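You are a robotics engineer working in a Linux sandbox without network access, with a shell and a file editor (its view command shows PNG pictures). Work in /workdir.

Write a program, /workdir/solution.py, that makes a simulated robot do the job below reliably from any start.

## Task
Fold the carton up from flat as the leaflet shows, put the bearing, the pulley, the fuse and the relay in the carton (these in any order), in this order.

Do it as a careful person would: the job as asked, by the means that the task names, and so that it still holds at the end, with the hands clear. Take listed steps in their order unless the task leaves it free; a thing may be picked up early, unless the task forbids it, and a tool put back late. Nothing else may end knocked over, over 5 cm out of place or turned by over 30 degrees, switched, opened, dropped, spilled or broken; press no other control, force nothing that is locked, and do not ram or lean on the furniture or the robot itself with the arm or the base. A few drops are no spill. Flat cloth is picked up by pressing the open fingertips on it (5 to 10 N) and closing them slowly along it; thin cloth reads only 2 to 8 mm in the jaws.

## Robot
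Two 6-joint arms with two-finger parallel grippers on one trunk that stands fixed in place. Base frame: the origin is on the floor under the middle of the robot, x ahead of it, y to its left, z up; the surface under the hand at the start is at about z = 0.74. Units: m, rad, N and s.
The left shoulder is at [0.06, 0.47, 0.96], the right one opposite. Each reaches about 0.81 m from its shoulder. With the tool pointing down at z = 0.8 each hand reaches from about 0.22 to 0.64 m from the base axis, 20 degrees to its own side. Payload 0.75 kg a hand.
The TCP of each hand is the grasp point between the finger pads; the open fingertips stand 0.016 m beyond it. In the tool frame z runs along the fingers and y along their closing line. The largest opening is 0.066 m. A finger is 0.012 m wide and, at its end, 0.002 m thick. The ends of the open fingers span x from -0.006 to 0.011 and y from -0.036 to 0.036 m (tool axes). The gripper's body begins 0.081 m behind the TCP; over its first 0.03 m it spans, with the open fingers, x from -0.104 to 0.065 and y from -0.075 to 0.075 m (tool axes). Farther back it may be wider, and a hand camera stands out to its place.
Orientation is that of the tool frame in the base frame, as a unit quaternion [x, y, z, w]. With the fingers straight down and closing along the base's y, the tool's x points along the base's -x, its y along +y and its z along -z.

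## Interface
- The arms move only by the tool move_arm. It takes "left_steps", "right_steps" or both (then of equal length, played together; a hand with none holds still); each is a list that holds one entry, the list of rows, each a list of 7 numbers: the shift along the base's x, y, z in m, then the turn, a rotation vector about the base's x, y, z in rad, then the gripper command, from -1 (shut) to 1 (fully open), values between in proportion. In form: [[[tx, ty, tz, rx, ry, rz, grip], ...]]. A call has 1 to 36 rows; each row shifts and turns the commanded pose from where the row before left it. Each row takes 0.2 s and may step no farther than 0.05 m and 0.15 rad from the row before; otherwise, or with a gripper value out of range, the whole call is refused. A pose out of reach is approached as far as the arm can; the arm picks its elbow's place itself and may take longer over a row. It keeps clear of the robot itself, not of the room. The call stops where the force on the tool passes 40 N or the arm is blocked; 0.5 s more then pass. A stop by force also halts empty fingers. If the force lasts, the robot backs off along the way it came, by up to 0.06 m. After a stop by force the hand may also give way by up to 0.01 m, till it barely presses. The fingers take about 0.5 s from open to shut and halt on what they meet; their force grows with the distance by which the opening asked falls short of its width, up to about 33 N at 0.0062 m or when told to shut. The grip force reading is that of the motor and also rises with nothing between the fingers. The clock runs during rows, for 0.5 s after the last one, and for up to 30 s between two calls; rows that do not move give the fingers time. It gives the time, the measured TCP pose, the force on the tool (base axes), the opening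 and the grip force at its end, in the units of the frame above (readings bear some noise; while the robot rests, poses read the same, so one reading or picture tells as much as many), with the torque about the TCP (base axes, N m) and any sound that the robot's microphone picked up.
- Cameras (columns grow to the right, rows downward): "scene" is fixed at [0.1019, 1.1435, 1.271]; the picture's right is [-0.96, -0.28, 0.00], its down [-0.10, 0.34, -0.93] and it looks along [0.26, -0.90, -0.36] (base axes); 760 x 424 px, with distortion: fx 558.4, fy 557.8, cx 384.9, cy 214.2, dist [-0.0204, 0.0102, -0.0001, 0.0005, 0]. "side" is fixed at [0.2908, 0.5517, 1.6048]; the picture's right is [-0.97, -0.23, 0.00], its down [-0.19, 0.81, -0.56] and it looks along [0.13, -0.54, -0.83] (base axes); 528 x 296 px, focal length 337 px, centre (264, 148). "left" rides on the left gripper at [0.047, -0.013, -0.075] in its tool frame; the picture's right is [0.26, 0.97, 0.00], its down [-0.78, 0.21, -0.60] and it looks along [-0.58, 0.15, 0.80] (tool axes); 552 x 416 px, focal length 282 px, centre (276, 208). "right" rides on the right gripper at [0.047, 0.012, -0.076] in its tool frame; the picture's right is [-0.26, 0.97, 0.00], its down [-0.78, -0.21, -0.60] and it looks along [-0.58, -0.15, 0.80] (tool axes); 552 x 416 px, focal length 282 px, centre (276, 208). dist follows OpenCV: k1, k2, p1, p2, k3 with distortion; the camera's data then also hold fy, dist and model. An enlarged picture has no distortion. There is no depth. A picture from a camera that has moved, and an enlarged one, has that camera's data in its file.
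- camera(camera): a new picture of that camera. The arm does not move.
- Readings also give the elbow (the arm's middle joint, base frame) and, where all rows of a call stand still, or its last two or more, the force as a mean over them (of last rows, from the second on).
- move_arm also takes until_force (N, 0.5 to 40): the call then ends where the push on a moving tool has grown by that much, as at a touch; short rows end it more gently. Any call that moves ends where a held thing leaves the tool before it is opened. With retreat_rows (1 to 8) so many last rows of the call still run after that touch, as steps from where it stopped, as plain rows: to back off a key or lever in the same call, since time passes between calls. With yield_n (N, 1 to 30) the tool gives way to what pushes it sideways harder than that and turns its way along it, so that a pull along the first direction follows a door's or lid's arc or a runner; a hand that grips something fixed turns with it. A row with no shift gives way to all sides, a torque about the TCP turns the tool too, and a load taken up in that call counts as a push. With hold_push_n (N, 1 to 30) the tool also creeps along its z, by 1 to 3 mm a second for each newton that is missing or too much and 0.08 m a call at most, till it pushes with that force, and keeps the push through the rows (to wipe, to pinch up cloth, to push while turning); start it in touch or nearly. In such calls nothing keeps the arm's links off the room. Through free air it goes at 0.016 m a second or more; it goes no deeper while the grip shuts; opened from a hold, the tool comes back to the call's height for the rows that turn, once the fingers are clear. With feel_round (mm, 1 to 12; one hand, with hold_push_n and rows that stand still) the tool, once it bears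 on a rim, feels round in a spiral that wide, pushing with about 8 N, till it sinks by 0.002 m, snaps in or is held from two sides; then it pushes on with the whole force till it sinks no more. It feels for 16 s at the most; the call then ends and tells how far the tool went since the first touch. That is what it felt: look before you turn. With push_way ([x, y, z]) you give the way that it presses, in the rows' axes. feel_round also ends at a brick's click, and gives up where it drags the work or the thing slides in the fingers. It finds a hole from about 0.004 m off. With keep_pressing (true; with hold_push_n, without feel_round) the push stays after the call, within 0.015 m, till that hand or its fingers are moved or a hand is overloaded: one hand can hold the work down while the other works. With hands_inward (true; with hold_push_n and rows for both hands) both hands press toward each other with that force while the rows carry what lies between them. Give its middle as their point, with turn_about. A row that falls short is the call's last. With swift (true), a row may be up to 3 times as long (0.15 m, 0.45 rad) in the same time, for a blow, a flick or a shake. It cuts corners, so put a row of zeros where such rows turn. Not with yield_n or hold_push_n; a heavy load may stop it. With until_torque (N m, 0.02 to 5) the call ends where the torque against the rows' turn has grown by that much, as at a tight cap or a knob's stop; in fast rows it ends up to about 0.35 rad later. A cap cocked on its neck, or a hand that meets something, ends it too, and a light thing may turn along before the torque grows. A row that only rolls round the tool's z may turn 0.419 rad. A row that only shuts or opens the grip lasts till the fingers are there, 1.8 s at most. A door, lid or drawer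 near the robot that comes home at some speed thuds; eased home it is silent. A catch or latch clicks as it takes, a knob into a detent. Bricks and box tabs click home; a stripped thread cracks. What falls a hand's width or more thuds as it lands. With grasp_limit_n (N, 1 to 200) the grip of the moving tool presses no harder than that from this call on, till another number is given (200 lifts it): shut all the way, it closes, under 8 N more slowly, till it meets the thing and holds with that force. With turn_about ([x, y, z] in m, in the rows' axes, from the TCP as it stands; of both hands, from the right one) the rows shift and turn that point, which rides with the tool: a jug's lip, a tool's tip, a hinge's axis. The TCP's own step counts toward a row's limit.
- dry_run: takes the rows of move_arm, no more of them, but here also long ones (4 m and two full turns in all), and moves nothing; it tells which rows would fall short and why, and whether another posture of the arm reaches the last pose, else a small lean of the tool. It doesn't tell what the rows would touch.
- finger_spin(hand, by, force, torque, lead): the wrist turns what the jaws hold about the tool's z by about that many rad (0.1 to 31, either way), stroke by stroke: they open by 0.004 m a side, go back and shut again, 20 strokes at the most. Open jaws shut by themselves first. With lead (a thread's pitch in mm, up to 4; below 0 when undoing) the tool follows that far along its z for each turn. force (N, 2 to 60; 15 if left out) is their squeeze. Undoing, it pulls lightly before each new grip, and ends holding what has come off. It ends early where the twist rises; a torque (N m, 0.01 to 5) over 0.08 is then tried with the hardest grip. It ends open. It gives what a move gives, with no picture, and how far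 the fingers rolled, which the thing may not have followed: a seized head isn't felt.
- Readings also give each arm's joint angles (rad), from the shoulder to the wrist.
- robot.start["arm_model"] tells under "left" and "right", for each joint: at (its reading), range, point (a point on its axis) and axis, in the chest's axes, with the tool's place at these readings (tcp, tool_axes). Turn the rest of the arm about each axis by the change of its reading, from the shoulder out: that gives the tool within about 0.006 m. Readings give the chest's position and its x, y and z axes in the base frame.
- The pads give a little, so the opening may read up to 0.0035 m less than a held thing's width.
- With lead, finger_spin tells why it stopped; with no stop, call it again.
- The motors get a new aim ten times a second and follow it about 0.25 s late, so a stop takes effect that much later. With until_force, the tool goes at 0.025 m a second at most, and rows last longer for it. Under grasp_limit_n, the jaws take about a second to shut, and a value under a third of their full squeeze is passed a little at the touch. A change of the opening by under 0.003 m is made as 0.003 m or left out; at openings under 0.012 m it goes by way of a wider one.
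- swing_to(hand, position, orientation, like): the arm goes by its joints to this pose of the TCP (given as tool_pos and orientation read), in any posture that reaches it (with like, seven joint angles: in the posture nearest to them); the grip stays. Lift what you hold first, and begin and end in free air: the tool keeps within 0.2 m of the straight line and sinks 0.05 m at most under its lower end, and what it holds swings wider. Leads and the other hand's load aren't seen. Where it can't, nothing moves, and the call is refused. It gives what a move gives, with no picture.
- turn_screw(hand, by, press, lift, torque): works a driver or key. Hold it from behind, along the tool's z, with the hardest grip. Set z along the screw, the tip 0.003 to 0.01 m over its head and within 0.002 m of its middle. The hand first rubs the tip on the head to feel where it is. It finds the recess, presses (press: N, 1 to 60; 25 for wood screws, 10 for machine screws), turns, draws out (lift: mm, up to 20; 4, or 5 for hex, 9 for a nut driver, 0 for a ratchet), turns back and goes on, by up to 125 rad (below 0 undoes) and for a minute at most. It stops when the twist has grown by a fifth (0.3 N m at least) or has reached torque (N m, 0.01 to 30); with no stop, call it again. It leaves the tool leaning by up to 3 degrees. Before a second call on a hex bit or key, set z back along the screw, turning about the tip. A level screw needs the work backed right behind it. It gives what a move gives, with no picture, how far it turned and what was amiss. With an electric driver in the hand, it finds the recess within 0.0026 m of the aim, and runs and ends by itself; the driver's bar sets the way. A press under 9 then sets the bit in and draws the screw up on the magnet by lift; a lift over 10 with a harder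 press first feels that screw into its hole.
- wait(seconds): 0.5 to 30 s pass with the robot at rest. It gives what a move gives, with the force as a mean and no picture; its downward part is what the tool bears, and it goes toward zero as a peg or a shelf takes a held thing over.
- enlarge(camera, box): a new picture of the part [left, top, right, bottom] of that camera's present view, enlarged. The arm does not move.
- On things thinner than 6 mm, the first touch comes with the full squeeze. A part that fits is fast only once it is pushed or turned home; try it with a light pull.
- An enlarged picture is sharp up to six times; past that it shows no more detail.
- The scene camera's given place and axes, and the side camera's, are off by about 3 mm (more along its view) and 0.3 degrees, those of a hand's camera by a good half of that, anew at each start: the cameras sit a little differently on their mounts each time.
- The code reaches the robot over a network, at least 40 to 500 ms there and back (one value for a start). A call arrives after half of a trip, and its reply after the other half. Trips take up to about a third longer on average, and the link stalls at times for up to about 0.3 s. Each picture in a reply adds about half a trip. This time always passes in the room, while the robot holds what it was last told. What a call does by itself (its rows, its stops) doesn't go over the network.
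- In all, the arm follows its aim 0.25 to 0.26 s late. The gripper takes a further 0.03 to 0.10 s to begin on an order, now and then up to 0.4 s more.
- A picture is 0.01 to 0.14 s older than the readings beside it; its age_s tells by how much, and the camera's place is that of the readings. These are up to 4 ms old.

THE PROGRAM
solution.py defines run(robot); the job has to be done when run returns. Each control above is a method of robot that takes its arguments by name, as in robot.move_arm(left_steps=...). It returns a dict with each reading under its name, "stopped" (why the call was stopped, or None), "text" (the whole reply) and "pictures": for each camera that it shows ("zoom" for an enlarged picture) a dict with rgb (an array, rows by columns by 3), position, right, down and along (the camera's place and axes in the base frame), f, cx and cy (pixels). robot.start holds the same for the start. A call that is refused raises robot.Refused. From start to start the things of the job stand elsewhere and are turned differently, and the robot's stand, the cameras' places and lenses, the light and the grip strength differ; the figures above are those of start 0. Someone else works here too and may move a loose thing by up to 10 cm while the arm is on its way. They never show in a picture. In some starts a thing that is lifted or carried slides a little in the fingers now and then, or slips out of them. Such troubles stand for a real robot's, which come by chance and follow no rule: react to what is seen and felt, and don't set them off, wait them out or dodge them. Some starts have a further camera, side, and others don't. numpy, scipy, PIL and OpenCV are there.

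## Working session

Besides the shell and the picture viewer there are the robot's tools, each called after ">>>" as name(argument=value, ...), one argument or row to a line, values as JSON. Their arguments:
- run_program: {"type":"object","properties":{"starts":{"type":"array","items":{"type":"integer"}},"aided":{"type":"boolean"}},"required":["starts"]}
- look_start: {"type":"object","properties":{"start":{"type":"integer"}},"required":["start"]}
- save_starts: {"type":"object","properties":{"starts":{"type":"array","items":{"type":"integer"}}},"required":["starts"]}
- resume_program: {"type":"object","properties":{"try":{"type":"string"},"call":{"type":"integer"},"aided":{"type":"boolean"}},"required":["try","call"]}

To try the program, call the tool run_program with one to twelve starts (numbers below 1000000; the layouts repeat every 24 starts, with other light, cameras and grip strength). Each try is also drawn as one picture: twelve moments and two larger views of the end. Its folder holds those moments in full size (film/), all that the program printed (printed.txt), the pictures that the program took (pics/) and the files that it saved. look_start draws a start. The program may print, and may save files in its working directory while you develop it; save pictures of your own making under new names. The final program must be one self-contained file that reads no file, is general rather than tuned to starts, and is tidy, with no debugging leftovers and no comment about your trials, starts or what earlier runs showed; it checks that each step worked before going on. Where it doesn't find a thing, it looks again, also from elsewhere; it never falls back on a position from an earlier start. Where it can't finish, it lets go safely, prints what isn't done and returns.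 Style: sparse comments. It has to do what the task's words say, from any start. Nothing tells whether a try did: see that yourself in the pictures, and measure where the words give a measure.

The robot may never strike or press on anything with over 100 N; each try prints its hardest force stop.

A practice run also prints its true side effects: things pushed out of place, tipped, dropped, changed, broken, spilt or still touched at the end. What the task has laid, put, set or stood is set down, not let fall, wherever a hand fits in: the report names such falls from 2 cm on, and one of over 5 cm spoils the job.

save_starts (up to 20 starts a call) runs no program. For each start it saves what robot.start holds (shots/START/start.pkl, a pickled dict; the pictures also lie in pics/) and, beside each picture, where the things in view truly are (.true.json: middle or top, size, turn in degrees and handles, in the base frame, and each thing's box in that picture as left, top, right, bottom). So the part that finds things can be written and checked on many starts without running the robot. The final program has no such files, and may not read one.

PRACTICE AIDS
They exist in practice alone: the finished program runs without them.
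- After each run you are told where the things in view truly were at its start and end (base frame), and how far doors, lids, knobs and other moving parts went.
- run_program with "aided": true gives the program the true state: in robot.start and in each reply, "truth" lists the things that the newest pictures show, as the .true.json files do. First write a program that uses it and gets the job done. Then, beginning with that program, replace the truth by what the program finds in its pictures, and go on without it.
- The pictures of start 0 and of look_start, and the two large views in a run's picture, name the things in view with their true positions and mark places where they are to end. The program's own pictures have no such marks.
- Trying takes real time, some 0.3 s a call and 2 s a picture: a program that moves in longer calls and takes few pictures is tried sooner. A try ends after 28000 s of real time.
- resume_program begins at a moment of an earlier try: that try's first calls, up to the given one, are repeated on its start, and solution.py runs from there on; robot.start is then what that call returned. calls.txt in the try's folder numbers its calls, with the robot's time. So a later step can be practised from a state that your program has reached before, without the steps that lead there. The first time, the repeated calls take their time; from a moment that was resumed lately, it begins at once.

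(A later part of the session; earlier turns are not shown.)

```bash
cd /workdir; ls runs/083_start183/film; ls runs/083_start183/pics | grep png | tr '\n' ' '; sed -n 230,330p runs/083_start183/calls.txt | cut -c1-200; cat mont.py; cat mk.sh; cat mkr.py; cat x4.py
```

```text
00_0s.png
01_31s.png
02_69s.png
03_108s.png
04_151s.png
05_218s.png
06_342s.png
07_473s.png
08_620s.png
09_728s.png
10_852s.png
11_950s.png
000_left.png 000_right.png 000_scene.png 000_side.png 001_scene.png 004_left.png 005_right.png 008_left.png 009_right.png 011_left.png 012_right.png 016_left.png 017_right.png 019_left.png 021_right.png 024_left.png 025_right.png 027_left.png 028_right.png 031_left.png 032_right.png 034_left.png 037_left.png 056_left.png 059_right.png 061_right.png 080_right.png 083_left.png 084_right.png 093_left.png 094_right.png 103_left.png 104_right.png 110_right.png 121_right.png 131_left.png 132_right.png 138_right.png 144_right.png 162_left.png 163_right.png 173_left.png 174_right.png 179_right.png 188_right.png 198_left.png 199_right.png 204_right.png 210_left.png 228_left.png 229_right.png 237_left.png 238_right.png 242_left.png 247_left.png 248_right.png 254_left.png 258_left.png 259_right.png 265_right.png 269_left.png 270_right.png 276_right.png 280_left.png 281_right.png 286_left.png 298_left.png 306_left.png 327_left.png 328_right.png 336_left.png 337_right.png 341_right.png 353_right.png 362_right.png 370_right.png 379_right.png 384_left.png 385_right.png 389_right.png 398_right.png 406_right.png 415_right.png 420_left.png 421_right.png 426_right.png 435_right.png 443_right.png 452_right.png 457_left.png 458_right.png 465_left.png 466_right.png 472_right.png 480_right.png 488_right.png 497_right.png 502_left.png 503_right.png 508_right.png 517_right.png 525_right.png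 533_right.png 230 418.9 s camera
231 423.5 s move_arm
232 424.8 s move_arm
233 425.7 s move_arm
234 427.3 s move_arm
235 427.5 s camera
236 430.9 s move_arm
237 437.9 s move_arm
238 441.2 s move_arm
239 441.5 s camera
240 441.8 s camera
241 447.2 s move_arm
242 448.6 s move_arm
243 450.1 s move_arm
244 450.3 s camera
245 455.7 s move_arm
246 457.2 s move_arm
247 458.3 s move_arm
248 459.4 s move_arm
249 462.0 s move_arm
250 463.5 s move_arm
251 465.4 s move_arm
252 467.4 s move_arm
253 468.9 s move_arm
254 473.3 s move_arm
255 473.5 s camera
256 479.0 s move_arm
257 481.3 s move_arm
258 483.1 s move_arm
259 484.6 s move_arm
260 486.1 s move_arm
261 488.3 s move_arm
262 492.4 s move_arm
263 492.7 s camera
264 495.9 s move_arm
265 497.5 s move_arm
266 498.8 s move_arm
267 501.8 s move_arm
268 503.3 s move_arm
269 504.6 s move_arm
270 509.6 s move_arm
271 513.4 s move_arm
272 514.9 s move_arm
273 517.0 s move_arm
274 518.1 s move_arm
275 519.2 s move_arm
276 521.1 s move_arm
277 522.3 s move_arm
278 523.5 s move_arm
279 524.8 s move_arm
280 526.1 s move_arm
281 530.9 s move_arm
282 531.1 s camera
283 531.5 s camera
284 535.0 s move_arm
285 536.4 s move_arm
286 537.3 s move_arm
287 538.2 s move_arm
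288 539.2 s move_arm
289 540.6 s move_arm
290 542.9 s move_arm
291 543.2 s camera
292 543.5 s camera
293 548.2 s move_arm
294 549.5 s move_arm
295 551.0 s move_arm
296 551.3 s camera
297 556.8 s move_arm
298 558.2 s move_arm
299 559.2 s move_arm
300 560.3 s move_arm
301 562.9 s move_arm
302 564.4 s move_arm
303 566.3 s move_arm
304 568.3 s move_arm
305 569.8 s move_arm
306 574.0 s move_arm
307 574.2 s camera
308 580.1 s move_arm
309 582.4 s move_arm
310 584.2 s move_arm
311 585.7 s move_arm
312 587.3 s move_arm
313 589.4 s move_arm
314 593.6 s move_arm
315 593.8 s camera
316 599.1 s move_arm
317 601.5 s move_arm
318 603.2 s move_arm
319 604.8 s move_arm
320 606.3 s move_arm
321 608.4 s move_arm
322 612.4 s move_arm
323 612.6 s camera
324 617.8 s move_arm
325 620.1 s move_arm
326 621.9 s move_arm
327 623.4 s move_arm
328 624.9 s move_arm
329 627.1 s move_arm
330 631.0 s move_arm
import cv2,glob,numpy as np,sys
def mont(fs,out,cols=4,w=480):
    ims=[]
    for f in fs:
        im=cv2.imread(f) if isinstance(f,str) else f
        h=int(w*0.75) if any(k in str(fs) for k in('left','right')) and isinstance(f,str) else int(w*im.shape[0]/im.shape[1])
        s=min(w/im.shape[1],h/im.shape[0]); im=cv2.resize(im,(int(im.shape[1]*s),int(im.shape[0]*s)),interpolation=cv2.INTER_AREA)
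        if isinstance(f,str): cv2.putText(im,f.split('/')[-1][:-4],(4,14),0,0.5,(0,255,0),1)
        ims.append(im)
    H=max(i.shape[0] for i in ims)
    ims=[cv2.copyMakeBorder(i,0,H-i.shape[0],0,w-i.shape[1],0) for i in ims]
    while len(ims)%cols: ims.append(ims[0]*0)
    cv2.imwrite(out,np.vstack([np.hstack(ims[i:i+cols]) for i in range(0,len(ims),cols)]))
if __name__=='__main__':
    cols,w=int(sys.argv[1]),int(sys.argv[2])
    mont([f for f in sys.argv[3:] if '/000_' not in f],'v/a.png',cols,w)
#!/bin/bash
cd /workdir; cat src/[a-z]_*.py dev0.py $1 > solution.py; python3 -m py_compile solution.py
# usage: mkr.py RUN stepcall body.py  -> builds solution.py that restores the bench; prints the call to resume at
import sys,glob,pickle,numpy as np,subprocess,re
run,call,body=sys.argv[1],int(sys.argv[2]),sys.argv[3]
d=sorted(glob.glob(f'runs/{run}*'))[0]; D=pickle.load(open(d+'/recs.pkl','rb')); S=D['states'][call]
import zlib
if S.get('table'): S['table']=zlib.compress(S['table'])
def plain(x):
    if isinstance(x,dict): return {k:plain(v) for k,v in x.items()}
    if isinstance(x,(list,tuple)): return [plain(v) for v in x]
    if isinstance(x,np.ndarray): return x.tolist()
    if isinstance(x,np.generic): return x.item()
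    return x
open('x_r.py','w').write(f'''
SAVED={plain(S)!r}
def restore(robot):
    b=Bench(robot); b.carton.state=dict(SAVED['state']); b.table_edge=SAVED['edge']
    for a,s in zip(b.rig.arms,SAVED['arms']):
        a.offset,a.mount,a.bias=(np.array(s[k]) for k in ('offset','mount','bias'))
        if 'command' in s: a.command=tuple(map(np.array,s['command'])); a.aim=np.array(s['aim']); a.heading=np.array(s['heading']); a.width=s['width']
    k=Packer(b)
    for p,(place,yaw,*_) in zip(k.parts,SAVED['parts']): p.place,p.yaw=(None if place is None else np.array(place)),yaw
    if SAVED.get('table'):
        import zlib; k.table=np.unpackbits(np.frombuffer(zlib.decompress(SAVED['table']),np.uint8))[:k.table.size].reshape(k.table.shape)>0
    return b,k
'''+open(body).read())
subprocess.run(['./mk.sh','x_r.py'])
L=open(d+'/calls.txt').read().split('\n'); print(d); print('\n'.join(l[:90] for l in L if re.match(r'\s*(\d+)',l) and abs(int(re.match(r'\s*(\d+)',l).group(1))-call)<4))
_run=run
def run(robot):
    VERBOSE[0]=2
    wrap(Bench,'find_blank',before=lambda *a:CALLS.__setitem__(0,CALLS[0]+1))
    try: _run(robot)
    finally: save(robot)
```

```bash
cd /workdir; P=runs/083_start183/pics; python3 mont.py 3 552 $P/280_left.png $P/281_right.png $P/327_left.png $P/328_right.png $P/337_right.png $P/341_right.png $P/353_right.png $P/362_right.png $P/370_right.png
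```

```text
(no output)
```

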